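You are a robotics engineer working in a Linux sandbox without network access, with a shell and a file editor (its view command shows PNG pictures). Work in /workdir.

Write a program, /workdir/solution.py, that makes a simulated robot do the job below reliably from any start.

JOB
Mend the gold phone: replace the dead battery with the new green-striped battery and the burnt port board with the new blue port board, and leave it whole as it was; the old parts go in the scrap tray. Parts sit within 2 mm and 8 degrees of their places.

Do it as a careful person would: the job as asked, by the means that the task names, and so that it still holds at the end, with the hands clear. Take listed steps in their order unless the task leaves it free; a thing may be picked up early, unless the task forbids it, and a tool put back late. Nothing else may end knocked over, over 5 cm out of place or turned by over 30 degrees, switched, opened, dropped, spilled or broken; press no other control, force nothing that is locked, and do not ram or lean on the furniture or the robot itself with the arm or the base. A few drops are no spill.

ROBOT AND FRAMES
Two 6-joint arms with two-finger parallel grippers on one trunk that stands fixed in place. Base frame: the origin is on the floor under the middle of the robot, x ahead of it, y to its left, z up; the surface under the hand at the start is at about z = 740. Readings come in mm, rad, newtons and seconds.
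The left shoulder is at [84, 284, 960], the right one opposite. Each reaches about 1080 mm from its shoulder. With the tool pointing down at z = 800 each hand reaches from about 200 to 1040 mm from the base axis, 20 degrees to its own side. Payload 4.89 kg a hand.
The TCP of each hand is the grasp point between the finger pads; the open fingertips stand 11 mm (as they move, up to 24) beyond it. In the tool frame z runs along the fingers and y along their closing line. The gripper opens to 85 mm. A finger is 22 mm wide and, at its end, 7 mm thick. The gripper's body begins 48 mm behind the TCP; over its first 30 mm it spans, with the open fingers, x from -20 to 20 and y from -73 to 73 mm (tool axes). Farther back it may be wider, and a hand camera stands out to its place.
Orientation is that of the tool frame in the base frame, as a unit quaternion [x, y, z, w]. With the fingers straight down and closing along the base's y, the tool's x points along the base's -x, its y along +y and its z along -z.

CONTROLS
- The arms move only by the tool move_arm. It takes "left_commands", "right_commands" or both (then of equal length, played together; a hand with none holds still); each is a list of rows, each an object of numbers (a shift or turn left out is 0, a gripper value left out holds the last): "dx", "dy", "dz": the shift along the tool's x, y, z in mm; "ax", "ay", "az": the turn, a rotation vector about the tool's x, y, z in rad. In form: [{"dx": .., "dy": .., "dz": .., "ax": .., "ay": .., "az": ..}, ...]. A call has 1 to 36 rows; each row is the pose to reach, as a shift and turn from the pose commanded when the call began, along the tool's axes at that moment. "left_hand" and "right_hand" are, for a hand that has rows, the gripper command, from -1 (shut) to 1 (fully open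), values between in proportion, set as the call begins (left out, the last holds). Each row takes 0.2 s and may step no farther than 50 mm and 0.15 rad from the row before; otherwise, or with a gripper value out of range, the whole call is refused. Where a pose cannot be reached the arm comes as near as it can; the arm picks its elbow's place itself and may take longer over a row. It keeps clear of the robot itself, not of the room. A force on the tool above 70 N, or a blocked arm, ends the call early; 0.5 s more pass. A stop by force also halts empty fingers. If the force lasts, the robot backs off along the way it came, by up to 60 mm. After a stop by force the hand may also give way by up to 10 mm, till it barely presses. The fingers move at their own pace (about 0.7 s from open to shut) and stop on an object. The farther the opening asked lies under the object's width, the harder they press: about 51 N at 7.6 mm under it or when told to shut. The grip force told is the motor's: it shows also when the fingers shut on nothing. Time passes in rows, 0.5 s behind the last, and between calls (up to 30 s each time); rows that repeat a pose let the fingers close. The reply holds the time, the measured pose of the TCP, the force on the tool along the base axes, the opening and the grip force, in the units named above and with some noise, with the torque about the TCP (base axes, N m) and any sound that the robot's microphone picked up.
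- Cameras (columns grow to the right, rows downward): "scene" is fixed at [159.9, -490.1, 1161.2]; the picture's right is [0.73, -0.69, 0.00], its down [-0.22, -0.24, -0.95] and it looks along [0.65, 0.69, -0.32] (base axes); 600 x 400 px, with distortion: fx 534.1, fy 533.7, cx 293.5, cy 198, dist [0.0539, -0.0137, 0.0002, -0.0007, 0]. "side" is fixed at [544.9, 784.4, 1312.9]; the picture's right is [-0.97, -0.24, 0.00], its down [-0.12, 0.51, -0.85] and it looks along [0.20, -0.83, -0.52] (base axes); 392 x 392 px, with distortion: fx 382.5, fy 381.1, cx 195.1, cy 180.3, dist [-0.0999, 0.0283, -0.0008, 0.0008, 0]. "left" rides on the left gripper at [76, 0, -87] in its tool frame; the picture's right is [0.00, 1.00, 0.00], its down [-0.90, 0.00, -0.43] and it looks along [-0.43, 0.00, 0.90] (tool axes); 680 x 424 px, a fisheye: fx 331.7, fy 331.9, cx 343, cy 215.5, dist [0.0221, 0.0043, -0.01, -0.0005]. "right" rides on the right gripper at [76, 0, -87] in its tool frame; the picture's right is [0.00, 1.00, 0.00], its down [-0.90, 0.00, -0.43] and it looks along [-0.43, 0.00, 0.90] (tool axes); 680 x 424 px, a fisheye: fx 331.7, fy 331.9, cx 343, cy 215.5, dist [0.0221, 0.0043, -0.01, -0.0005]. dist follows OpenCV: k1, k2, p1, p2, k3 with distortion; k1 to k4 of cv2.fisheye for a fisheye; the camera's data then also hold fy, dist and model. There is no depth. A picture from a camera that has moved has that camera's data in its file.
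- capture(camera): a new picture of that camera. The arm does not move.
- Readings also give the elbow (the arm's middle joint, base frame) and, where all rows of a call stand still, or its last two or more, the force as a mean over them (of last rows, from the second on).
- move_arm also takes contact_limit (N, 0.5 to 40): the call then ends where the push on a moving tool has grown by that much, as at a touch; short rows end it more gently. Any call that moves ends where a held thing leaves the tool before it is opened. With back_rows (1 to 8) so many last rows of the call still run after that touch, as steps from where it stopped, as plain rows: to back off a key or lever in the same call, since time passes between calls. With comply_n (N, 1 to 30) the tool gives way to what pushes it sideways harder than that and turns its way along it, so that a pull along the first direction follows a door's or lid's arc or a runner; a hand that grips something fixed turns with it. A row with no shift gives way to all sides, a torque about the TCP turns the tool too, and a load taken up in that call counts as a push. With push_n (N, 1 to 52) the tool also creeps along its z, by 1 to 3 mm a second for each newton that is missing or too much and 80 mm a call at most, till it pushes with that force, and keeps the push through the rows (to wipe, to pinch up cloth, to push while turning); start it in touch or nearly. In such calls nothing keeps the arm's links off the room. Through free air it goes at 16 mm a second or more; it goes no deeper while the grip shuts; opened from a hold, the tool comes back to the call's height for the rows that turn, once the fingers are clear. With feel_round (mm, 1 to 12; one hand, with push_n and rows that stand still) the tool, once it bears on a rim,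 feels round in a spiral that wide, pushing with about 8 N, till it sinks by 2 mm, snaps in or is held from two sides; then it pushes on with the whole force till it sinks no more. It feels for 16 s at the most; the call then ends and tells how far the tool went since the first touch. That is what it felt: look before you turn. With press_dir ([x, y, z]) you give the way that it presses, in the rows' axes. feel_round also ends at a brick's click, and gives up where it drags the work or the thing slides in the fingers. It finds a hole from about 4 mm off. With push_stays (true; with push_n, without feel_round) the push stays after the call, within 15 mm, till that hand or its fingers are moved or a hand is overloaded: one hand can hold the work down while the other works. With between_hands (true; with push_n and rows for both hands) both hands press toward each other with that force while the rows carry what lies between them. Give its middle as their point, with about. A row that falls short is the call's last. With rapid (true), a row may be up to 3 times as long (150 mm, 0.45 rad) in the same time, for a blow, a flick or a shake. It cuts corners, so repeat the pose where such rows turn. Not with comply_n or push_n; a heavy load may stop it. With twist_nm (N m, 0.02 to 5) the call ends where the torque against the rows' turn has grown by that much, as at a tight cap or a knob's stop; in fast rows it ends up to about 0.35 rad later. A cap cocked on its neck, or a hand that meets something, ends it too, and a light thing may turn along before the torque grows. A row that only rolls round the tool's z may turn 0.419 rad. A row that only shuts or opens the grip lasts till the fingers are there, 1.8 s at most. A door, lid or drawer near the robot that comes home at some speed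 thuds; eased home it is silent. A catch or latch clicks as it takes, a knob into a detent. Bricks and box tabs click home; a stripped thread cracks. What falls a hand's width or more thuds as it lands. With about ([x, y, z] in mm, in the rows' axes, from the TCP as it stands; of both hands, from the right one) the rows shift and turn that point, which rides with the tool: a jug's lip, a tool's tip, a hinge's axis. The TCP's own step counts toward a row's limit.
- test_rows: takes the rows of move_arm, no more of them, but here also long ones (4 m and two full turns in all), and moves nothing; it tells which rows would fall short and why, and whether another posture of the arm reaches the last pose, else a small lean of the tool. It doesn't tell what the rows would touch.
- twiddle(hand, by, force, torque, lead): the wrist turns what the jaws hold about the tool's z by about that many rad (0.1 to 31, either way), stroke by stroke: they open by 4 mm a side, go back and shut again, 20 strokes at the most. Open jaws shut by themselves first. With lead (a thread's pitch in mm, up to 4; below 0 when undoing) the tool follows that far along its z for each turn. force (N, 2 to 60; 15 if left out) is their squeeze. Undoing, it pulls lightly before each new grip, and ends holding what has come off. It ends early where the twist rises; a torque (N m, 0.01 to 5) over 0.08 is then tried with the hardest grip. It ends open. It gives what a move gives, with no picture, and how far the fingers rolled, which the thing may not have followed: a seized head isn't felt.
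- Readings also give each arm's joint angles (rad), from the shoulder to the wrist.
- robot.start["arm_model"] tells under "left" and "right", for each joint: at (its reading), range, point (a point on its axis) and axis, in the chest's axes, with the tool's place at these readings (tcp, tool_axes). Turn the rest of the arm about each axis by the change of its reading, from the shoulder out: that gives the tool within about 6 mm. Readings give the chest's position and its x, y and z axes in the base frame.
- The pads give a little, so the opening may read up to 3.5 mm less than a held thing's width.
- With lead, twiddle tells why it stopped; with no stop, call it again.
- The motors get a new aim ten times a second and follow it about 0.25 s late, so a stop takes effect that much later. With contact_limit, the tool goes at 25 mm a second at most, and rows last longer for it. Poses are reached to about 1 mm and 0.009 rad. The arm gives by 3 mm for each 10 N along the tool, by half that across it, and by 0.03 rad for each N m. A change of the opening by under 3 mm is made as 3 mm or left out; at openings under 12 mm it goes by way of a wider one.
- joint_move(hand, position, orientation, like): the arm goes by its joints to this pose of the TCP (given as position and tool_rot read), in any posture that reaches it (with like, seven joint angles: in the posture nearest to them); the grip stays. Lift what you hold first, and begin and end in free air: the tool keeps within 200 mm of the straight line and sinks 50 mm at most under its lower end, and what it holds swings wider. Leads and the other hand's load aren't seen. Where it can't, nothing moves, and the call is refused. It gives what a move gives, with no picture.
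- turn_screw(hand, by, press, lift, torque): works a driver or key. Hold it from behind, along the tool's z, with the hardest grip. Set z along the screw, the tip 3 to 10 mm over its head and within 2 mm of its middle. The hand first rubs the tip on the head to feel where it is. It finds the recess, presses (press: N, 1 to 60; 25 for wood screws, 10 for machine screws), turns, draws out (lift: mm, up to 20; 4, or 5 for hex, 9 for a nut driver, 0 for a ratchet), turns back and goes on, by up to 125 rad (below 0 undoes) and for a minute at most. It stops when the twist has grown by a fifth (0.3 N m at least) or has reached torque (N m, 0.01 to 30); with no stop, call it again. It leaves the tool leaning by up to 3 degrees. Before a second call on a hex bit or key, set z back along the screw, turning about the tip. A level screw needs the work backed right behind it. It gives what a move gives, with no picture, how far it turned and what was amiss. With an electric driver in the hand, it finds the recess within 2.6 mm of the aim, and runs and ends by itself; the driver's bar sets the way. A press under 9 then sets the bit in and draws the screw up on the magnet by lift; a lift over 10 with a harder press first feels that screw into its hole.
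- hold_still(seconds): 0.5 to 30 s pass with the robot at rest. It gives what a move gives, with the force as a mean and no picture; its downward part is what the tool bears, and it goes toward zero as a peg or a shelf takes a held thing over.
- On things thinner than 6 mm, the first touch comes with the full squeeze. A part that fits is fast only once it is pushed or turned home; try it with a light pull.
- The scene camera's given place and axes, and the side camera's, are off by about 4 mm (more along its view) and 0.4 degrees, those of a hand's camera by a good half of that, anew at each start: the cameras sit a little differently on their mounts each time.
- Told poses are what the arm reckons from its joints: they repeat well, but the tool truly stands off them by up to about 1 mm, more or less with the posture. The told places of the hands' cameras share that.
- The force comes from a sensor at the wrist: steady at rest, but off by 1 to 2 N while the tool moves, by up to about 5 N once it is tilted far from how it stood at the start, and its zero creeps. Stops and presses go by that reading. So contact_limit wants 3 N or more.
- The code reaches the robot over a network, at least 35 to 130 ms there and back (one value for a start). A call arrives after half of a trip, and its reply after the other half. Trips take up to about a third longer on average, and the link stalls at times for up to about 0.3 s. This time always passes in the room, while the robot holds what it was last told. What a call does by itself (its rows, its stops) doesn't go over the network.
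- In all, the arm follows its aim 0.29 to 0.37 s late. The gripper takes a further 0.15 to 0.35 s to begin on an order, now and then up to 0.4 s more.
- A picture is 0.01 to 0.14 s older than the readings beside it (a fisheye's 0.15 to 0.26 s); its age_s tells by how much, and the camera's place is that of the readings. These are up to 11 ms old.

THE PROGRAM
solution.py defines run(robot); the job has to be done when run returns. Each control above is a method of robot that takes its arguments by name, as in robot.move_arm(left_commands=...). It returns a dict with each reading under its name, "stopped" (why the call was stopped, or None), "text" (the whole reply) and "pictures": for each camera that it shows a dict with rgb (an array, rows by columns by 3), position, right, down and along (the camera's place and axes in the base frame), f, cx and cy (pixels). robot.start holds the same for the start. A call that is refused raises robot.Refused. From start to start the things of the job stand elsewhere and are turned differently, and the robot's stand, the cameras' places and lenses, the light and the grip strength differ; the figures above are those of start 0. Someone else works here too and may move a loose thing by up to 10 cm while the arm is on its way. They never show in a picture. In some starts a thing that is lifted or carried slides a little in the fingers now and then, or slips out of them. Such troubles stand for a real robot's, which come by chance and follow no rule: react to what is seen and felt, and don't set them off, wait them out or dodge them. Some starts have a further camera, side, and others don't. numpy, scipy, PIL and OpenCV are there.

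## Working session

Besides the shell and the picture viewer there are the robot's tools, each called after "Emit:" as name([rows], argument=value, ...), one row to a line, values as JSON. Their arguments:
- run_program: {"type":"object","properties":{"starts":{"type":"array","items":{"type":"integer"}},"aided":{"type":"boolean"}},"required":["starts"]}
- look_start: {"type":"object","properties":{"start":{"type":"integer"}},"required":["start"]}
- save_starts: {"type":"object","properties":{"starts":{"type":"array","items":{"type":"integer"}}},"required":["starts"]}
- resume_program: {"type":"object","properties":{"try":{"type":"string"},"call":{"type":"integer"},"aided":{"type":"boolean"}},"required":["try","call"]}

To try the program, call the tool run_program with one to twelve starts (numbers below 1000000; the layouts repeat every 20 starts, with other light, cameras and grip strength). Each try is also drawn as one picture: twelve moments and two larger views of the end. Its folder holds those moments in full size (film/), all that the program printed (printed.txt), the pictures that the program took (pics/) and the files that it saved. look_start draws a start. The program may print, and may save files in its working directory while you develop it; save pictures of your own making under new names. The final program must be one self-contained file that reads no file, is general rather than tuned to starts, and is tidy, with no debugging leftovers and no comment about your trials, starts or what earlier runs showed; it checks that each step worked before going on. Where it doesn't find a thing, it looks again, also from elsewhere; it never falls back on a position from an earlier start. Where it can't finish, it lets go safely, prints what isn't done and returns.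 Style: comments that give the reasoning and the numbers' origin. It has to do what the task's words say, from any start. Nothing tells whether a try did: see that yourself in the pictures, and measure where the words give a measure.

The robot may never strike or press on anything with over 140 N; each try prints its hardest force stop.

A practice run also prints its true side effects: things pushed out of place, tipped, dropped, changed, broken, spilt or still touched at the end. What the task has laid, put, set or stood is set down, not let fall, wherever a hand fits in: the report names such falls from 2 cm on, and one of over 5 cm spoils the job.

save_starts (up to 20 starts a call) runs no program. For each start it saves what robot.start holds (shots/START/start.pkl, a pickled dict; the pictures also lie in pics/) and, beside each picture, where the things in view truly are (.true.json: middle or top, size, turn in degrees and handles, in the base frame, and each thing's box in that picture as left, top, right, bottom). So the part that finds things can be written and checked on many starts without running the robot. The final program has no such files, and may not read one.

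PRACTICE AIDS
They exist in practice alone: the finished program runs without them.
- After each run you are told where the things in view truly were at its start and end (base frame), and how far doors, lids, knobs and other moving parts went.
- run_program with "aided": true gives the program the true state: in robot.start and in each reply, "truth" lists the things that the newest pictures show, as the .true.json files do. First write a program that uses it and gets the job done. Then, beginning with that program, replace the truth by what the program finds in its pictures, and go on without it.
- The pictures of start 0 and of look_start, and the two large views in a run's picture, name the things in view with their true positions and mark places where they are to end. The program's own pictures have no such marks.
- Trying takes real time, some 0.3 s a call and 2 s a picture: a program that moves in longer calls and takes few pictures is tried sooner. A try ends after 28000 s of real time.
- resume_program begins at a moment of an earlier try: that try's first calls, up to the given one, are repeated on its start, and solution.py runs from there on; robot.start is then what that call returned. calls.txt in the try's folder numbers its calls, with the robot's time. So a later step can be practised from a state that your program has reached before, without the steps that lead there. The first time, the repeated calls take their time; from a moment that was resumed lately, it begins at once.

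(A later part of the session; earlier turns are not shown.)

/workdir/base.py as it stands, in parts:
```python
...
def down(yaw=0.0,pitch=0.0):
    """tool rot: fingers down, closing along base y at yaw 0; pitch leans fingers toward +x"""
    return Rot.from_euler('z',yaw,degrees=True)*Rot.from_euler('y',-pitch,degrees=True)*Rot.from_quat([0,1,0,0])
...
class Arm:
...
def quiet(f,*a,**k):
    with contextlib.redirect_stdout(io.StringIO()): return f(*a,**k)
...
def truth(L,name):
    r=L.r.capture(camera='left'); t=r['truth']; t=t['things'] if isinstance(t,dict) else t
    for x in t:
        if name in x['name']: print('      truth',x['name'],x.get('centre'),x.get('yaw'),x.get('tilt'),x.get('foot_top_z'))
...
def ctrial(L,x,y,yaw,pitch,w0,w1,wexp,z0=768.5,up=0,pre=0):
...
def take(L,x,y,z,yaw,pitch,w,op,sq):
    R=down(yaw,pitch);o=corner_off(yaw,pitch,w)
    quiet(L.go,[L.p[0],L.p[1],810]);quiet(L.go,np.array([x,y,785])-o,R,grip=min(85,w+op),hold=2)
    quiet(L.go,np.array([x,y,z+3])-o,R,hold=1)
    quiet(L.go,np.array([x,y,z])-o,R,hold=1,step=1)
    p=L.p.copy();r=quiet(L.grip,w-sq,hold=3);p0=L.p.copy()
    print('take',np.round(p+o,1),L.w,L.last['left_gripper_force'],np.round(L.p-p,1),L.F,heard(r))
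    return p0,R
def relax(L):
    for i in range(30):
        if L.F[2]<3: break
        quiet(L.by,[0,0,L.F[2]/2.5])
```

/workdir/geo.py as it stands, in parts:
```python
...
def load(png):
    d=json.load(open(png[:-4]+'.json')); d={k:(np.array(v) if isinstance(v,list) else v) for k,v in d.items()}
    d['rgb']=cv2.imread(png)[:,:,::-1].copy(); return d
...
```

```bash
cd /workdir && cat runs/020_start0/printed.txt | cut -c1-260
```

```text
probe guard top [784.7 146.6] tip z 770.32 w 1.9 [-0.3 -0.6  0. ]
probe speaker top [690.4 147. ] tip z 770.22 w 1.9 [-0.1 -0.3  0.3]
take [784.5 146.9 765.5] 48.0 42.9 [-0.7  0.2  0.3] [-2.  -2.3  0.3] []
   pull -13.5 ['pop'] [0.8 0.9 9.1] 48.0
   seat [-0.2 -0.3  1.4] [0.2 0.  1. ] 48.0 []
   press 1.3/4 1.2/8 1.1/11 1.1/16 1.1/20 1.0/23 0.8/27 0.8/29 0.7/33 0.4/37 -3.1/35 [ 0.7 -0.5 -3.1] [-6.7  2.9 34.8] ['snap']
      truth black board guard [784.0, 147.0, 767.0] -90.0 0 [765.0, 770.0]
take [784.4 147.4 766. ] 48.0 42.7 [ 0.  -0.5  0.3] [ 0.3 -2.6  0.1] []
   pull -17.5 ['pop'] [-1.1  1.1  6.5] 48.0
   seat [-0.4 -0.1  1.3] [ 0.3 -0.5  0.1] 48.0 []
poke 784 147 0 tip 771.2
   press -0.1/4 -0.1/8 -0.2/11 -0.3/15 -0.3/19 -0.4/23 -1.4/24 [ 0.1  0.  -1.4] [-5.6 -0.4 24.3] ['snap']
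   after tip 770.3
      truth black board guard [784.0, 147.0, 767.0] -90.0 0 [765.0, 770.0]
take [784.  146.8 766.4] 48.0 42.4 [0.1 0.  0.1] [ 0.1 -0.8  0.6] []
   pull -16.5 ['pop'] [ 0.3 -0.6  7.7] 48.0
   seat [0.3 0.4 1.5] [-0.3 -0.5  0.9] 48.0 []
   press 1.4/4 1.3/8 1.3/12 1.2/16 1.2/20 1.0/23 0.2/24 -1.0/27 [ 0.6 -0.1 -1. ] [-5.2  0.5 27.1] ['snap']
      truth black board guard [784.0, 147.0, 767.0] -90.0 0 [765.0, 770.0]
take [784.1 146.9 766.6] 48.0 41.5 [0.  0.  0.1] [-0.2 -0.6  0.5] []
   pull -13.9 ['pop'] [ 0.6 -0.1  7.8] 48.0
   seat [0.  0.  1.2] [ 0.2 -0.3  0.7] 48.0 []
poke 784 147 30 tip 771.07
   press 0.0/4 -0.1/8 -0.2/12 -0.3/15 -0.4/19 -0.5/23 -0.7/25 -1.6/29 [ 0.4 -0.4 -1.6] [-5.6  0.  29.4] ['snap']
   after tip 770.07
      truth black board guard [784.0, 147.0, 767.0] -90.0 0 [765.0, 770.0]
take [758.9 420.1 752.1] 58.0 50.6 [0.  0.  0.3] [-0.2 -0.4  0.1] []
   seat (0, 0) [ 0.  -0.1  1.6] [-0.6 -0.2  0.9] 58.0 []
   seat (1, 0) [ 0.3 -0.1  1.5] [-1.2 -0.8  0. ] 58.0 []
   seat (2, 0) [ 0.3 -0.5  2.3] [-0.5  0.   0.3] 58.0 []
   seat (-1, 0) [-0.6  0.   2.9] [ 0.5 -0.5  0. ] 58.0 []
   seat (-2, 0) [-2.7 -0.2  2.5] [-1.  -0.1  0.5] 58.0 []
   seat (0, 1) [0.  0.1 3.1] [-0.5 -1.2  0.2] 58.0 []
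   seat (0, 2) [-0.3  2.6  1.9] [-0.5 -0.2  0.9] 58.0 []
   seat (0, -1) [-0.1 -0.6  3. ] [-0.1  0.3  0.1] 58.0 []
   seat (0, -2) [ 0.1 -0.9  2.7] [-2.   2.4  0.3] 58.0 []
   seat (0, 0) [-0.1 -0.1  1.3] [-0.2  0.   0.7] 58.0 []
   press 1.1/4 1.1/8 1.0/13 1.0/17 0.9/21 0.8/25 0.9/27 -0.3/30 [ 0.  -0.4 -0.3] [-10.1   3.1  29.7] ['snap']
      truth gold back shell [739.0, 147.0, 767.0] -90.0 0 [763.0, 772.0]
poke 739 147 0 tip 771.3
   press -0.2/5 -0.3/9 -0.4/13 -0.4/17 -0.5/22 -0.6/26 -0.6/28 -0.7/32 -0.7/36 -0.7/40 -0.8/44 -0.8/49 -0.8/53 [ 0.1  0.1 -0.8] [-14.7   4.6  52.6] []
   after tip 771.3
      truth gold back shell [739.0, 147.0, 767.0] -90.0 0 [763.0, 772.0]
```

```bash
cd /workdir && cat > main.py <<'EOF'
def run(robot):
    L=Arm(robot,'left')
    quiet(L.go,[L.p[0],L.p[1],830]);quiet(L.go,[733,160,830],down(0,0),grip=85)
    p0,R=take(L,735,147,763.8,0,0,48,8,9);quiet(L.by,[0,0,40])
    quiet(L.go,[560,400,830]);quiet(L.go,[560,400,p0[2]-20]);quiet(L.by,[0,0,-6],step=.5,contact_limit=3);quiet(L.grip,56);quiet(L.go,[560,400,830])
    quiet(L.go,[690,147,820],down(-90,0))
    for y,pitch,w0,w1,pre,n in ((130.5,0,19,6,0,6),(130.5,0,17,12.5,0,6),(130.5,0,18,6,8,5),(133.5,-30,19,6,0,3),(135,30,19,6,0,3),(140.5,10,19,6,0,4),(128,-10,19,6,0,4)):
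        for k in range(n):
            ok=ctrial(L,690.8,y,-90,pitch,w0,w1,13.9,pre=pre)
            relax(L)
            if not ok: truth(L,'motor')
EOF
cat base.py main.py > solution.py
```

```text
(no output)
```

Emit:
resume_program(try="011_start0", call=237, aided=true)

```text
start 0: the program ran to its end; ended at 732 s after 240 calls; force stops 0; side effects: none; picture: runs/021_start0/film.png
truly, at the start (base frame, mm): green-striped battery middle [670.0, 27.0, 755.0], turned -100.0 degrees; blue port board middle [650.0, -64.0, 755.0], turned -100.0 degrees; phone mid frame middle [739.0, 147.0, 765.0], turned -90.0 degrees; gold back shell middle [739.0, 147.0, 767.0], turned -90.0 degrees; scrap top [825.0, -62.0, 744.0], turned -112.0 degrees; rubber press pad middle [677.0, -382.0, 757.0], turned -90.0 degrees; ribbed rest middle [759.0, 347.0, 745.0], turned -90.0 degrees; new display middle [572.0, -382.0, 753.0], turned 180.0 degrees; display rest middle [622.0, -382.0, 746.0], turned -90.0 degrees; spares rest middle [658.0, -19.0, 746.0], turned -100.0 degrees; yellow sim card middle [681.0, 575.0, 753.0], turned -90.0 degrees; coin motor middle [754.0, 567.0, 755.0], turned -90.0 degrees; scrap tray middle [825.0, -62.0, 752.0], turned -112.0 degrees; white torch module middle [754.0, 619.0, 755.0], turned -90.0 degrees; steel board shield middle [831.0, 575.0, 755.0], turned -90.0 degrees; ringer speaker middle [681.0, 647.0, 755.0], turned -90.0 degrees
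truly, at the end (base frame, mm): green-striped battery middle [670.0, 27.0, 755.0], turned -100.0 degrees; blue port board middle [650.0, -64.0, 755.0], turned -100.0 degrees; steel buzzer motor middle [690.0, 134.0, 766.0], turned -92.0 degrees; phone mid frame middle [739.0, 147.0, 765.0], turned -90.0 degrees; orange ribbon bridge middle [560.0, 296.0, 744.0], turned -90.0 degrees; steel retainer middle [593.0, 300.0, 742.0], turned -91.0 degrees; black board guard middle [819.0, 330.0, 753.0], turned -90.0 degrees; loudspeaker unit middle [680.0, 330.0, 753.0], turned -90.0 degrees; gold back shell middle [759.0, 420.0, 754.0], turned -90.0 degrees; dead battery middle [562.0, 401.0, 742.0], turned -90.0 degrees; burnt port board middle [690.0, 147.0, 766.0], turned -91.0 degrees; scrap top [825.0, -62.0, 744.0], turned -112.0 degrees; spares rest middle [658.0, -19.0, 746.0], turned -100.0 degrees; ribbed rest middle [759.0, 347.0, 745.0], turned -90.0 degrees; scrap tray middle [825.0, -62.0, 752.0], turned -112.0 degrees; new display middle [572.0, -382.0, 753.0], turned 180.0 degrees
.2 -> 12.5 : 13.9 gf 15.0 d [-0.1  0.   0.2] F [-0.3  0.2  0.5] []
OK   yaw -90 pitch 0 corner [691.2 130.5 765.4] w 17.2 -> 12.5 : 13.9 gf 15.2 d [-0.1  0.   0.2] F [-0.1  0.2  0.9] []
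OK   yaw -90 pitch 0 corner [690.8 130.5 765.6] w 17.2 -> 12.5 : 13.9 gf 15.7 d [-0.1 -0.1  0.2] F [-0.3  0.3  0.6] []
OK   yaw -90 pitch 0 corner [690.8 130.2 765.2] w 18.4 -> 6 : 13.9 gf 50.3 d [ 0.  -0.1  0.3] F [-2.2  1.1  9.4] []
OK   yaw -90 pitch 0 corner [691.1 130.4 765.4] w 18.0 -> 6 : 13.9 gf 35.7 d [-0.3 -0.1  0.3] F [-3.8 -0.3  9.4] []
OK   yaw -90 pitch 0 corner [691.  130.5 765.4] w 18.0 -> 6 : 13.9 gf 50.6 d [-0.1 -0.1  0.2] F [-2.7  1.2  9.8] []
OK   yaw -90 pitch 0 corner [690.8 130.7 765.2] w 18.0 -> 6 : 13.9 gf 50.9 d [ 0.1 -0.2  0.3] F [-2.9  1.1  9.7] []
OK   yaw -90 pitch 0 corner [690.9 130.6 765.3] w 18.0 -> 6 : 13.9 gf 50.9 d [ 0.  -0.1  0.2] F [-2.6  1.3  9.3] []
OK   yaw -90 pitch -30 corner [690.6 133.7 764.7] w 18.8 -> 6 : 13.9 gf 36.7 d [0.  0.1 0.1] F [-1.6 -0.4 -1.6] []
OK   yaw -90 pitch -30 corner [690.5 133.9 764.7] w 18.8 -> 6 : 13.9 gf 36.3 d [0.3 0.  0.1] F [-1.8  0.1 -0.7] []
OK   yaw -90 pitch -30 corner [691.4 133.3 764.8] w 18.8 -> 6 : 13.9 gf 35.9 d [-0.3 -0.3  0.5] F [-3.2 -1.5 -0.2] []
OK   yaw -90 pitch 30 corner [690.4 134.7 766. ] w 18.8 -> 6 : 13.9 gf 45.4 d [0.  0.1 0.2] F [0.  0.6 2.8] []
OK   yaw -90 pitch 30 corner [690.4 135.1 765.8] w 18.8 -> 6 : 13.9 gf 36.9 d [0.  0.  0.1] F [ 0.2 -0.2  3. ] []
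OK   yaw -90 pitch 30 corner [690.6 135.2 765.7] w 18.8 -> 6 : 13.9 gf 36.5 d [0.3 0.  0.1] F [0.1 0.5 4.5] []
OK   yaw -90 pitch 10 corner [690.9 140.4 764.9] w 18.8 -> 6 : 13.9 gf 45.7 d [-0.1  0.   0.5] F [-0.7  0.1  3.7] []
OK   yaw -90 pitch 10 corner [691.1 140.  764.9] w 18.8 -> 6 : 13.9 gf 37.6 d [-0.7  0.2  0.6] F [-0.3  0.2  2.5] []
OK   yaw -90 pitch 10 corner [690.7 140.9 764.8] w 18.8 -> 6 : 13.9 gf 36.4 d [-0.1  0.1  0.5] F [-0.8  0.8  2.6] []
OK   yaw -90 pitch 10 corner [691.2 140.3 765. ] w 18.8 -> 6 : 13.9 gf 36.4 d [0.  0.  0.5] F [-0.4  0.4  2.8] []
OK   yaw -90 pitch -10 corner [691.2 128.3 764.8] w 18.8 -> 6 : 13.9 gf 37.1 d [-0.7  0.2  0.6] F [-1.5  0.2  2.1] []
OK   yaw -90 pitch -10 corner [690.8 128.  764.9] w 19.2 -> 6 : 13.9 gf 50.7 d [0.1 0.  0.3] F [-1.1 -0.1 -0.4] []
OK   yaw -90 pitch -10 corner [691.2 127.7 764.9] w 19.2 -> 6 : 13.9 gf 46.0 d [-0.1 -0.1  0.5] F [-1.8  0.4  2.2] []
OK   yaw -90 pitch -10 corner [690.  128.2 765.2] w 19.6 -> 6 : 13.9 gf 38.3 d [0.  0.  0.2] F [-1.   0.1 -0.1] []
```

```bash
cd /workdir && cat runs/021_start0/printed.txt | cut -c1-260
```

```text
take [735.8 147.5 764.1] 48.0 50.2 [-0.1 -0.2  0.3] [ 0.7 -2.8  0.4] []
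OK   yaw -90 pitch 0 corner [690.5 131.  765.4] w 18.8 -> 6 : 13.9 gf 37.4 d [0.  0.  0.1] F [-0.2  0.1  1. ] []
OK   yaw -90 pitch 0 corner [690.7 130.8 765.4] w 18.8 -> 6 : 13.9 gf 35.6 d [0.  0.  0.1] F [-0.5  0.1  0.9] []
OK   yaw -90 pitch 0 corner [690.5 130.7 765.6] w 18.8 -> 6 : 13.9 gf 35.9 d [0.  0.  0.1] F [-0.3 -0.8  0.9] []
OK   yaw -90 pitch 0 corner [690.6 130.5 765.4] w 18.8 -> 6 : 13.9 gf 35.9 d [0.  0.  0.1] F [-0.5 -0.3  0.6] []
OK   yaw -90 pitch 0 corner [690.3 130.7 765.7] w 18.8 -> 6 : 13.9 gf 39.0 d [ 0.  -0.1  0.3] F [-0.3  0.1  0. ] []
OK   yaw -90 pitch 0 corner [690.8 129.7 765.5] w 18.8 -> 6 : 13.9 gf 35.9 d [0.  0.  0.1] F [-0.6 -0.1  0.7] []
OK   yaw -90 pitch 0 corner [691.2 130.7 765.7] w 16.8 -> 12.5 : 13.9 gf 18.1 d [-0.1  0.   0.2] F [-0.6  0.1  0.3] []
OK   yaw -90 pitch 0 corner [690.3 129.9 765.5] w 17.2 -> 12.5 : 13.9 gf 19.9 d [0.  0.  0.2] F [-0.3  0.2  0.4] []
OK   yaw -90 pitch 0 corner [690.8 130.2 765.6] w 17.2 -> 12.5 : 13.9 gf 19.8 d [0.  0.  0.1] F [-0.4  0.2  0.7] []
OK   yaw -90 pitch 0 corner [690.5 130.8 765.4] w 17.2 -> 12.5 : 13.9 gf 15.0 d [-0.1  0.   0.2] F [-0.3  0.2  0.5] []
OK   yaw -90 pitch 0 corner [691.2 130.5 765.4] w 17.2 -> 12.5 : 13.9 gf 15.2 d [-0.1  0.   0.2] F [-0.1  0.2  0.9] []
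OK   yaw -90 pitch 0 corner [690.8 130.5 765.6] w 17.2 -> 12.5 : 13.9 gf 15.7 d [-0.1 -0.1  0.2] F [-0.3  0.3  0.6] []
OK   yaw -90 pitch 0 corner [690.8 130.2 765.2] w 18.4 -> 6 : 13.9 gf 50.3 d [ 0.  -0.1  0.3] F [-2.2  1.1  9.4] []
OK   yaw -90 pitch 0 corner [691.1 130.4 765.4] w 18.0 -> 6 : 13.9 gf 35.7 d [-0.3 -0.1  0.3] F [-3.8 -0.3  9.4] []
OK   yaw -90 pitch 0 corner [691.  130.5 765.4] w 18.0 -> 6 : 13.9 gf 50.6 d [-0.1 -0.1  0.2] F [-2.7  1.2  9.8] []
OK   yaw -90 pitch 0 corner [690.8 130.7 765.2] w 18.0 -> 6 : 13.9 gf 50.9 d [ 0.1 -0.2  0.3] F [-2.9  1.1  9.7] []
OK   yaw -90 pitch 0 corner [690.9 130.6 765.3] w 18.0 -> 6 : 13.9 gf 50.9 d [ 0.  -0.1  0.2] F [-2.6  1.3  9.3] []
OK   yaw -90 pitch -30 corner [690.6 133.7 764.7] w 18.8 -> 6 : 13.9 gf 36.7 d [0.  0.1 0.1] F [-1.6 -0.4 -1.6] []
OK   yaw -90 pitch -30 corner [690.5 133.9 764.7] w 18.8 -> 6 : 13.9 gf 36.3 d [0.3 0.  0.1] F [-1.8  0.1 -0.7] []
OK   yaw -90 pitch -30 corner [691.4 133.3 764.8] w 18.8 -> 6 : 13.9 gf 35.9 d [-0.3 -0.3  0.5] F [-3.2 -1.5 -0.2] []
OK   yaw -90 pitch 30 corner [690.4 134.7 766. ] w 18.8 -> 6 : 13.9 gf 45.4 d [0.  0.1 0.2] F [0.  0.6 2.8] []
OK   yaw -90 pitch 30 corner [690.4 135.1 765.8] w 18.8 -> 6 : 13.9 gf 36.9 d [0.  0.  0.1] F [ 0.2 -0.2  3. ] []
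OK   yaw -90 pitch 30 corner [690.6 135.2 765.7] w 18.8 -> 6 : 13.9 gf 36.5 d [0.3 0.  0.1] F [0.1 0.5 4.5] []
OK   yaw -90 pitch 10 corner [690.9 140.4 764.9] w 18.8 -> 6 : 13.9 gf 45.7 d [-0.1  0.   0.5] F [-0.7  0.1  3.7] []
OK   yaw -90 pitch 10 corner [691.1 140.  764.9] w 18.8 -> 6 : 13.9 gf 37.6 d [-0.7  0.2  0.6] F [-0.3  0.2  2.5] []
OK   yaw -90 pitch 10 corner [690.7 140.9 764.8] w 18.8 -> 6 : 13.9 gf 36.4 d [-0.1  0.1  0.5] F [-0.8  0.8  2.6] []
OK   yaw -90 pitch 10 corner [691.2 140.3 765. ] w 18.8 -> 6 : 13.9 gf 36.4 d [0.  0.  0.5] F [-0.4  0.4  2.8] []
OK   yaw -90 pitch -10 corner [691.2 128.3 764.8] w 18.8 -> 6 : 13.9 gf 37.1 d [-0.7  0.2  0.6] F [-1.5  0.2  2.1] []
OK   yaw -90 pitch -10 corner [690.8 128.  764.9] w 19.2 -> 6 : 13.9 gf 50.7 d [0.1 0.  0.3] F [-1.1 -0.1 -0.4] []
OK   yaw -90 pitch -10 corner [691.2 127.7 764.9] w 19.2 -> 6 : 13.9 gf 46.0 d [-0.1 -0.1  0.5] F [-1.8  0.4  2.2] []
OK   yaw -90 pitch -10 corner [690.  128.2 765.2] w 19.6 -> 6 : 13.9 gf 38.3 d [0.  0.  0.2] F [-1.   0.1 -0.1] []
```

```bash
cd /workdir && python - <<'EOF'
import pickle,numpy as np,cv2,scipy,sys
d=pickle.load(open('shots/0/start.pkl','rb'))
print(sys.version,cv2.__version__,np.__version__,scipy.__version__)
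print(d.keys())
m=d['arm_model']['left']
print(m if not isinstance(m,dict) else '\n'.join(f'{k}: {v}' for k,v in m.items()))
p=d['pictures']['left'];print({k:v for k,v in p.items() if k!='rgb'})
EOF
cat runs/012_start0/pics/329_left.json
```

```text
3.13.15 (main, Aug  5 2026, 12:25:43) [GCC 15.3.0] 4.12.0 2.3.5 1.16.1
dict_keys(['stopped', 'text', 'time', 'left_position', 'left_tool_rot', 'left_wrist_force', 'left_torque', 'left_gripper_width', 'left_gripper_force', 'left_joint angles', 'left_elbow', 'right_position', 'right_tool_rot', 'right_wrist_force', 'right_torque', 'right_gripper_width', 'right_gripper_force', 'right_joint angles', 'right_elbow', 'chest position', 'chest axes', 'pictures', 'arm_model'])
at: [-0.17279, 0.27157, 0.0, 1.44688, 1.71705, 1.56713, -0.17349]
range: [[-2.96706, 2.96706], [-1.65806, 1.95477], [0.0, 0.0], [0.03491, 2.86234], [-1.15192, 4.76475], [-2.96706, 2.96706], [-3.05433, 3.05433]]
point: [[60.0, 420.0, 0.0], [83.7, 284.1, 0.0], [83.7, 284.1, 0.0], [173.5, 432.7, 409.4], [555.5, 499.4, 351.7], [577.3, 374.3, 351.7], [675.8, 391.1, 251.6]]
axis: [[0.0, 0.0, -1.0], [-0.172, 0.9851, 0.0], [0.0, 0.0, 0.0], [-0.172, 0.9851, 0.0], [0.172, -0.9851, 0.0], [0.9851, 0.172, -0.0014], [0.0007, 0.0039, 1.0]]
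slides: [False, False, False, False, False, False, False]
tcp: [675.7, 390.6, 109.6]
tool_axes: [[-1.0, 0.0007, 0.0007], [0.0007, 1.0, -0.0039], [-0.0007, -0.0039, -1.0]]
{'position': array([ 601. ,  391.2, 1156.7]), 'right': array([ 5.0e-04,  1.0e+00, -3.7e-03]), 'down': array([0.9026, 0.0011, 0.4306]), 'along': array([ 0.4306, -0.0036, -0.9026]), 'f': 331.7, 'cx': 343.0, 'cy': 215.5, 'fy': 331.9, 'dist': array([ 0.0221,  0.0043, -0.01  , -0.0005]), 'model': 'fisheye', 'age_s': 0.224}
{"position": [698.5, 147.3, 876.2], "right": [-0.0018, 1.0, -0.0016], "down": [0.9011, 0.0023, 0.4338], "along": [0.4338, -0.0006, -0.9011], "f": 331.7, "cx": 343.0, "cy": 215.5, "fy": 331.9, "dist": [0.0221, 0.0043, -0.01, -0.0005], "model": "fisheye", "age_s": 0.21}
```

```bash
cd /workdir && python - <<'EOF'
import pickle,numpy as np
from scipy.spatial.transform import Rotation as Rot
for s in range(20):
    d=pickle.load(open(f'shots/{s}/start.pkl','rb'))
    p=d['pictures']['left'];R=Rot.from_quat(d['left_tool_rot']).as_matrix()
    print(s,np.round(R.T@(p['position']-d['left_position']),1),np.round(R.T@p['along'],3),np.round(R.T@p['right'],3),p['rgb'].shape,p['f'],p['cx'],p['cy'],p['model'],p['rgb'].mean((0,1)).round(),np.round(d['left_position']),np.round(d['right_position']),d['chest position'])
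EOF
```

```text
0 [ 74.7   0.6 -87.1] [-0.431  0.     0.903] [-0.001  1.    -0.   ] (424, 680, 3) 331.7 343.0 215.5 fisheye [102. 119. 125.] [ 676.  390. 1070.] [ 631. -212. 1043.] [-0.0, 0.0, 959.9]
1 [ 76.5   0.5 -87. ] [-0.431 -0.001  0.902] [-0.001  1.     0.   ] (424, 680, 3) 331.7 343.0 215.5 fisheye [ 99. 118. 124.] [630. 496. 991.] [ 550. -108. 1006.] [0.1, 0.1, 959.9]
2 [ 75.2  -0.9 -87. ] [-0.431  0.     0.902] [0.001 1.    0.   ] (424, 680, 3) 331.7 343.0 215.5 fisheye [100. 122. 132.] [ 553.  267. 1064.] [ 616. -109.  986.] [-0.0, -0.1, 959.9]
3 [ 74.6   0.2 -87.2] [-0.431  0.001  0.902] [0.002 1.    0.   ] (424, 680, 3) 331.7 343.0 215.5 fisheye [ 87. 107. 121.] [554. 270. 986.] [ 528. -187. 1066.] [0.0, 0.0, 960.1]
4 [ 76.7   0.3 -87.1] [-0.43   0.     0.903] [0.001 1.    0.   ] (424, 680, 3) 331.7 343.0 215.5 fisheye [ 84. 101. 108.] [511. 322. 991.] [ 551. -103. 1040.] [-0.1, -0.0, 959.8]
5 [ 75.4   1.1 -87.2] [-0.43   0.001  0.903] [ 0.001  1.    -0.001] (424, 680, 3) 331.7 343.0 215.5 fisheye [ 98. 117. 130.] [568. 507. 984.] [ 554.  -84. 1004.] [0.1, -0.1, 960.0]
6 [ 76.2  -1.2 -87. ] [-0.429 -0.001  0.903] [-0.001  1.     0.001] (424, 680, 3) 331.7 343.0 215.5 fisheye [118. 138. 147.] [ 502.  248. 1052.] [ 536. -163.  991.] [0.2, 0.1, 960.0]
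7 [ 74.3  -0.4 -87.1] [-0.43   0.001  0.903] [ 0.     1.    -0.001] (424, 680, 3) 331.7 343.0 215.5 fisheye [ 90. 100. 102.] [ 649.  413. 1082.] [ 692. -178.  996.] [0.0, -0.2, 960.0]
8 [ 75.3   0.8 -87. ] [-0.429  0.     0.903] [-0.001  1.    -0.001] (424, 680, 3) 331.7 343.0 215.5 fisheye [ 79.  94. 103.] [ 614.  453. 1086.] [ 552.  -95. 1049.] [-0.1, 0.0, 960.0]
9 [ 74.4  -0.6 -87. ] [-0.43   0.     0.903] [-0.001  1.    -0.001] (424, 680, 3) 331.7 343.0 215.5 fisheye [ 92. 113. 132.] [ 546.  310. 1062.] [ 552.  -99. 1039.] [-0.0, 0.1, 960.1]
10 [ 74.7   1.2 -86.9] [-0.433 -0.001  0.901] [0.001 1.    0.001] (424, 680, 3) 331.7 343.0 215.5 fisheye [100. 115. 123.] [603. 443. 989.] [ 544. -136. 1001.] [0.0, 0.0, 960.0]
11 [ 75.2  -1.  -87.1] [-0.429 -0.     0.904] [0.001 1.    0.001] (424, 680, 3) 331.7 343.0 215.5 fisheye [108. 118. 118.] [ 447.  435. 1013.] [560. -16. 998.] [0.0, 0.1, 959.9]
12 [ 75.   -1.5 -87. ] [-0.431  0.     0.902] [-0.001  1.    -0.001] (424, 680, 3) 331.7 343.0 215.5 fisheye [ 96. 111. 118.] [ 683.  413. 1012.] [ 529. -185. 1062.] [-0.1, 0.2, 959.8]
13 [ 76.7  -0.6 -87.2] [-0.43   0.     0.903] [0.003 1.    0.001] (424, 680, 3) 331.7 343.0 215.5 fisheye [ 93. 112. 124.] [ 608.  374. 1037.] [ 551. -102. 1069.] [-0.0, 0.1, 960.0]
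14 [ 76.8  -0.5 -86.9] [-0.43  -0.     0.903] [0.001 1.    0.   ] (424, 680, 3) 331.7 343.0 215.5 fisheye [ 96. 110. 118.] [ 627.  324. 1016.] [ 549. -114. 1082.] [-0.1, -0.0, 960.0]
15 [ 75.5   1.2 -87.2] [-0.43  -0.002  0.903] [-0.002  1.     0.001] (424, 680, 3) 331.7 343.0 215.5 fisheye [ 90. 106. 118.] [ 635.  437. 1014.] [ 610. -130. 1048.] [0.1, 0.0, 959.9]
16 [ 76.6  -1.3 -87.1] [-0.43   0.     0.903] [0.001 1.    0.   ] (424, 680, 3) 331.7 343.0 215.5 fisheye [ 81.  99. 108.] [ 574.  320. 1012.] [ 549. -111. 1049.] [0.1, -0.0, 959.9]
17 [ 76.7  -0.3 -87.2] [-0.431  0.001  0.902] [ 0.     1.    -0.001] (424, 680, 3) 331.7 343.0 215.5 fisheye [ 93. 115. 129.] [ 516.  316. 1028.] [ 536. -162. 1042.] [-0.2, 0.0, 960.1]
18 [ 76.4  -1.  -87. ] [-0.432  0.     0.902] [0. 1. 0.] (424, 680, 3) 331.7 343.0 215.5 fisheye [ 85. 103. 113.] [ 632.  438. 1000.] [ 600. -124. 1041.] [-0.1, -0.0, 960.1]
19 [ 75.7  -1.2 -86.7] [-0.428 -0.002  0.904] [-0.002  1.     0.001] (424, 680, 3) 331.7 343.0 215.5 fisheye [85. 97. 98.] [ 640.  436. 1036.] [ 568. -197. 1028.] [0.0, 0.0, 960.0]
```

```bash
mkdir -p /workdir/src && cd /workdir && cat > src/a_motion.py <<'EOF'
import cv2
import numpy as np
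from scipy.optimize import least_squares
from scipy.spatial.transform import Rotation


class Trouble(Exception):
    """A step did not work and trying again has not helped."""


# ---------------------------------------------------------------- poses (4 x 4, mm)

def pose_of(rotation, position):
    pose = np.eye(4)
    pose[:3, :3], pose[:3, 3] = rotation, position
    return pose


def level(x, y, z, yaw=0.0):
    """A level frame at (x, y, z), turned by yaw degrees about the vertical."""
    return pose_of(Rotation.from_euler('z', yaw, degrees=True).as_matrix(), (x, y, z))


def hand_axes(yaw, pitch=0.0):
    """Fingers down, closing along y; then leant by pitch toward +x and turned by yaw."""
    return Rotation.from_euler('ZY', (yaw, 180.0 - pitch), degrees=True).as_matrix()


def shifted(pose, dx=0.0, dy=0.0, dz=0.0):
    return level(dx, dy, dz) @ pose


def at_height(pose, z):
    return shifted(pose, dz=z - pose[2, 3])


def inverse(pose):
    return pose_of(pose[:3, :3].T, -pose[:3, :3].T @ pose[:3, 3])


def apply(pose, points):
    return np.asarray(points, float) @ pose[:3, :3].T + pose[:3, 3]


def yaw_of(pose):
    return float(np.degrees(np.arctan2(-pose[0, 1], pose[1, 1])))


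def wrap(degrees):
    return (degrees + 180.0) % 360.0 - 180.0


def turn_of(pose):
    return Rotation.from_matrix(pose[:3, :3]).as_rotvec()


def between(a, b, share):
    turn = Rotation.from_rotvec(share * turn_of(inverse(a) @ b)).as_matrix()
    return pose_of(a[:3, :3] @ turn, a[:3, 3] + share * (b[:3, 3] - a[:3, 3]))


def fingertips(opening):
    """How far the fingertips stand beyond the TCP: their linkage swings them out as they shut."""
    return float(np.interp(opening, (0, 10, 20, 35, 48, 58, 70, 85),
                           (23.4, 23.8, 23.7, 22.7, 21.0, 18.8, 15.9, 10.5)))


# ---------------------------------------------------------------- the arm

class Arm:
    """One arm, driven to absolute poses.

    Rows count from the commanded pose, which is not reported. It is tracked in `aim`, and
    drawn toward the measured pose whenever the hand hangs free.
    """

    def __init__(self, robot, side):
        self.robot, self.side = robot, side
        self.sounds = []
        self._read(robot.hold_still(seconds=0.5))
        self.aim = self.pose.copy()

    def _read(self, reply):
        rotation = Rotation.from_quat(reply[self.side + '_tool_rot']).as_matrix()
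        self.pose = pose_of(rotation, reply[self.side + '_position'])
        self.force = np.array(reply[self.side + '_wrist_force'], float)
        self.opening = reply[self.side + '_gripper_width']
        self.squeeze = reply[self.side + '_gripper_force']
        self.sounds += [line for line in reply['text'].splitlines() if line.startswith('heard')]

    @property
    def z(self):
        return self.pose[2, 3]

    def heard(self, word):
        return any(word in line for line in self.sounds)

    def move(self, *goals, step=40.0, rest=0, opening=None, free=True, **limits):
        """Go through the goals in straight lines; the reason if the call was stopped, else None."""
        path, last = [], self.aim
        for goal in goals:
            way = inverse(last) @ goal
            rows = int(np.ceil(max(np.linalg.norm(way[:3, 3]) / step,
                                   np.linalg.norm(turn_of(way)) / 0.14, 1e-6)))
            path += [between(last, goal, (i + 1) / rows) for i in range(rows)]
            last = goal
        path += [last] * rest
        if opening is not None:
            limits[self.side + '_hand'] = float(np.clip(opening / 42.5 - 1.0, -1.0, 1.0))
        for first in range(0, len(path), 36):
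            leg = path[first:first + 36]
            rows = [dict(zip(('dx', 'dy', 'dz', 'ax', 'ay', 'az'),
                             map(float, (*way[:3, 3], *turn_of(way)))))
                    for way in (inverse(self.aim) @ pose for pose in leg)]
            reply = self.robot.move_arm(**{self.side + '_commands': rows}, **limits)
            self._read(reply)
            trace(self, reply, leg, limits)  # DEV
            short = 'out of reach' in reply['text']
            if reply['stopped'] or short:
                self.aim = self.pose.copy()
                return reply['stopped'] or 'out of reach'
            self.aim = between(leg[-1], self.pose, 0.4) if free else leg[-1]
        return None

    def set_opening(self, opening):
        return self.move(self.aim, opening=opening, rest=2, free=False)
EOF
cat > src/dev.py <<'EOF'
VERBOSE = False
def trace(arm, reply, leg, limits):
    if VERBOSE:
        print('    mv', np.round(leg[-1][:3, 3], 1), '->', reply[arm.side + '_position'], 'F', arm.force, 'w', arm.opening, arm.squeeze, limits, reply['stopped'] or '', [l for l in reply['text'].splitlines() if l.startswith('heard')])
def truth_of(reply):
    t = reply['truth']; t = t['things'] if isinstance(t, dict) else t
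    return {x['name']: x for x in t}
EOF
cat > src/collect.py <<'EOF'
# name: (u, v, top above deck, height, grip u, grip v, depth, yaw, pitch, width, opening)
P = dict(
 shell=(0,0,8.3,8.3, 0,0,6.5,0,0,58,68),
 speaker=(-49,0,7.15,5, 0,0,4.3,0,0,46,54),
 guard=(45,0,7.15,5, 0,0,4.3,0,0,48,56),
 retainer=(31,1.3,5.9,4, 7.7,0,3.2,0,0,45,53),
 ribbon=(-6,12,5.3,4, 0,-2.5,3.7,-90,-15,81,85),
 battery=(-5,0,4.5,4.5, 1,0,3.7,0,0,48,54),
 motor=(-48.3,-13,5.1,4, 0,-3.5,2.8,-90,0,14,19),
 board=(-49,0,4.9,4.9, -5.4,-5.0,3.7,-90,-10,8.8,14))
def grip_pose(n):
    u,v,top,h,gu,gv,d,yaw,pitch,w,op=P[n]
    R=hand_axes(yaw,pitch)
    return pose_of(R,np.array([gu,gv,-d])-R@[11*np.sign(pitch),0,fingertips(w)])
def snap(L,tag):
    r=L.robot.capture(camera='left');print('PIC',tag,r['taken'] if 'taken' in r else '',np.round(L.pose[:3,3],1));return r
def top(L,x,y,z,yaw,tag,h=135,pitch=-20):
    R=hand_axes(yaw,pitch);g=pose_of(R,np.array([x,y,z+h])-R@[76,0,-87])
    L.move(at_height(L.aim,max(L.z,805)),at_height(g,max(805,g[2,3])),g,rest=2,opening=85);return snap(L,tag)
def run(robot):
    L=Arm(robot,'left');Rr=Arm(robot,'right')
    Rr.move(pose_of(hand_axes(0),(500,-500,1050)))
    R=hand_axes(0,-20)
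    L.move(pose_of(R,np.array([680,150,1130])-R@[76,0,-87]),rest=2);T=truth_of(snap(L,'overview'))
    c=T['gold back shell']['centre'];ph=level(c[0],c[1],763.1)
    def survey(tag,full=False):
        top(L,c[0],c[1],768,0,tag+' 0')
        if full:
            top(L,c[0],c[1],768,90,tag+' 90');top(L,c[0],c[1],768,0,tag+' 0v',pitch=0,h=125)
            top(L,c[0],c[1],768,-90,tag+' -90');top(L,c[0],c[1]+50,768,-90,tag+' -90v',pitch=0,h=125)
            top(L,c[0]-50,c[1],768,0,tag+' 0b',pitch=0,h=125)
    for n in ('green-striped battery','blue port board'):
        t=T[n];top(L,*t['centre'][:2],758,t['yaw']+90,n);top(L,*t['centre'][:2],758,t['yaw'],n+' 90')
    t=T['scrap tray'];top(L,*t['centre'][:2],765,t['yaw']+90,'tray',h=170)
    survey('closed',True)
    spots=dict(shell=(550,c[1]+290),speaker=(600,c[1]+60),guard=(600,c[1]+140),retainer=(600,c[1]+210),ribbon=(500,c[1]+70),battery=(500,c[1]+150),motor=(520,c[1]+215),board=(470,c[1]+215))
    for n in P:
        u,v,tp,h,gu,gv,d,yaw,pitch,w,op=P[n]
        seat=ph@level(u,v,tp);g=seat@grip_pose(n)
        L.move(at_height(L.aim,815),at_height(g,815),shifted(g,dz=10),opening=op,rest=2);snap(L,n+' hover')
        L.move(shifted(g,dz=3))
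        L.move(shifted(g,dz=-2 if n in('motor','board') else 0),step=.5,contact_limit=3)
        L.sounds=[];L.set_opening(0);g1=L.pose.copy();snap(L,n+' gripped');w1=L.opening
        L.move(shifted(L.aim,dz=14),step=2,free=False)
        print(n,'grip',np.round(g1[:3,3]-g[:3,3],1),w1,'after pull',np.round(L.pose[:3,3]-g[:3,3],1),L.opening,L.squeeze,L.sounds)
        L.move(shifted(g,dz=20),rest=2);snap(L,n+' lifted')
        q=level(*spots[n],740+h)@grip_pose(n)
        L.move(at_height(q,g[2,3]+20),shifted(q,dz=3),rest=1);snap(L,n+' above mat')
        L.move(shifted(q,dz=-3),step=.5,contact_limit=3);print('   down',np.round(L.pose[:3,3]-q[:3,3],1),'height',round(h+L.z-q[2,3],1))
        L.set_opening(op);L.move(shifted(L.aim,dz=10),rest=2);snap(L,n+' parked hover')
        r=top(L,*spots[n],740+h,0,n+' parked top')
        print('   ',[(k,x.get('centre'),x.get('yaw'),x.get('tilt'),x.get('foot_top_z')) for k,x in truth_of(r).items() if 'centre' in x and np.hypot(x['centre'][0]-spots[n][0],x['centre'][1]-spots[n][1])<15])
        survey('after '+n,n=='shell')
EOF
cat src/a_motion.py src/dev.py src/collect.py > solution.py
```

```text
(no output)
```

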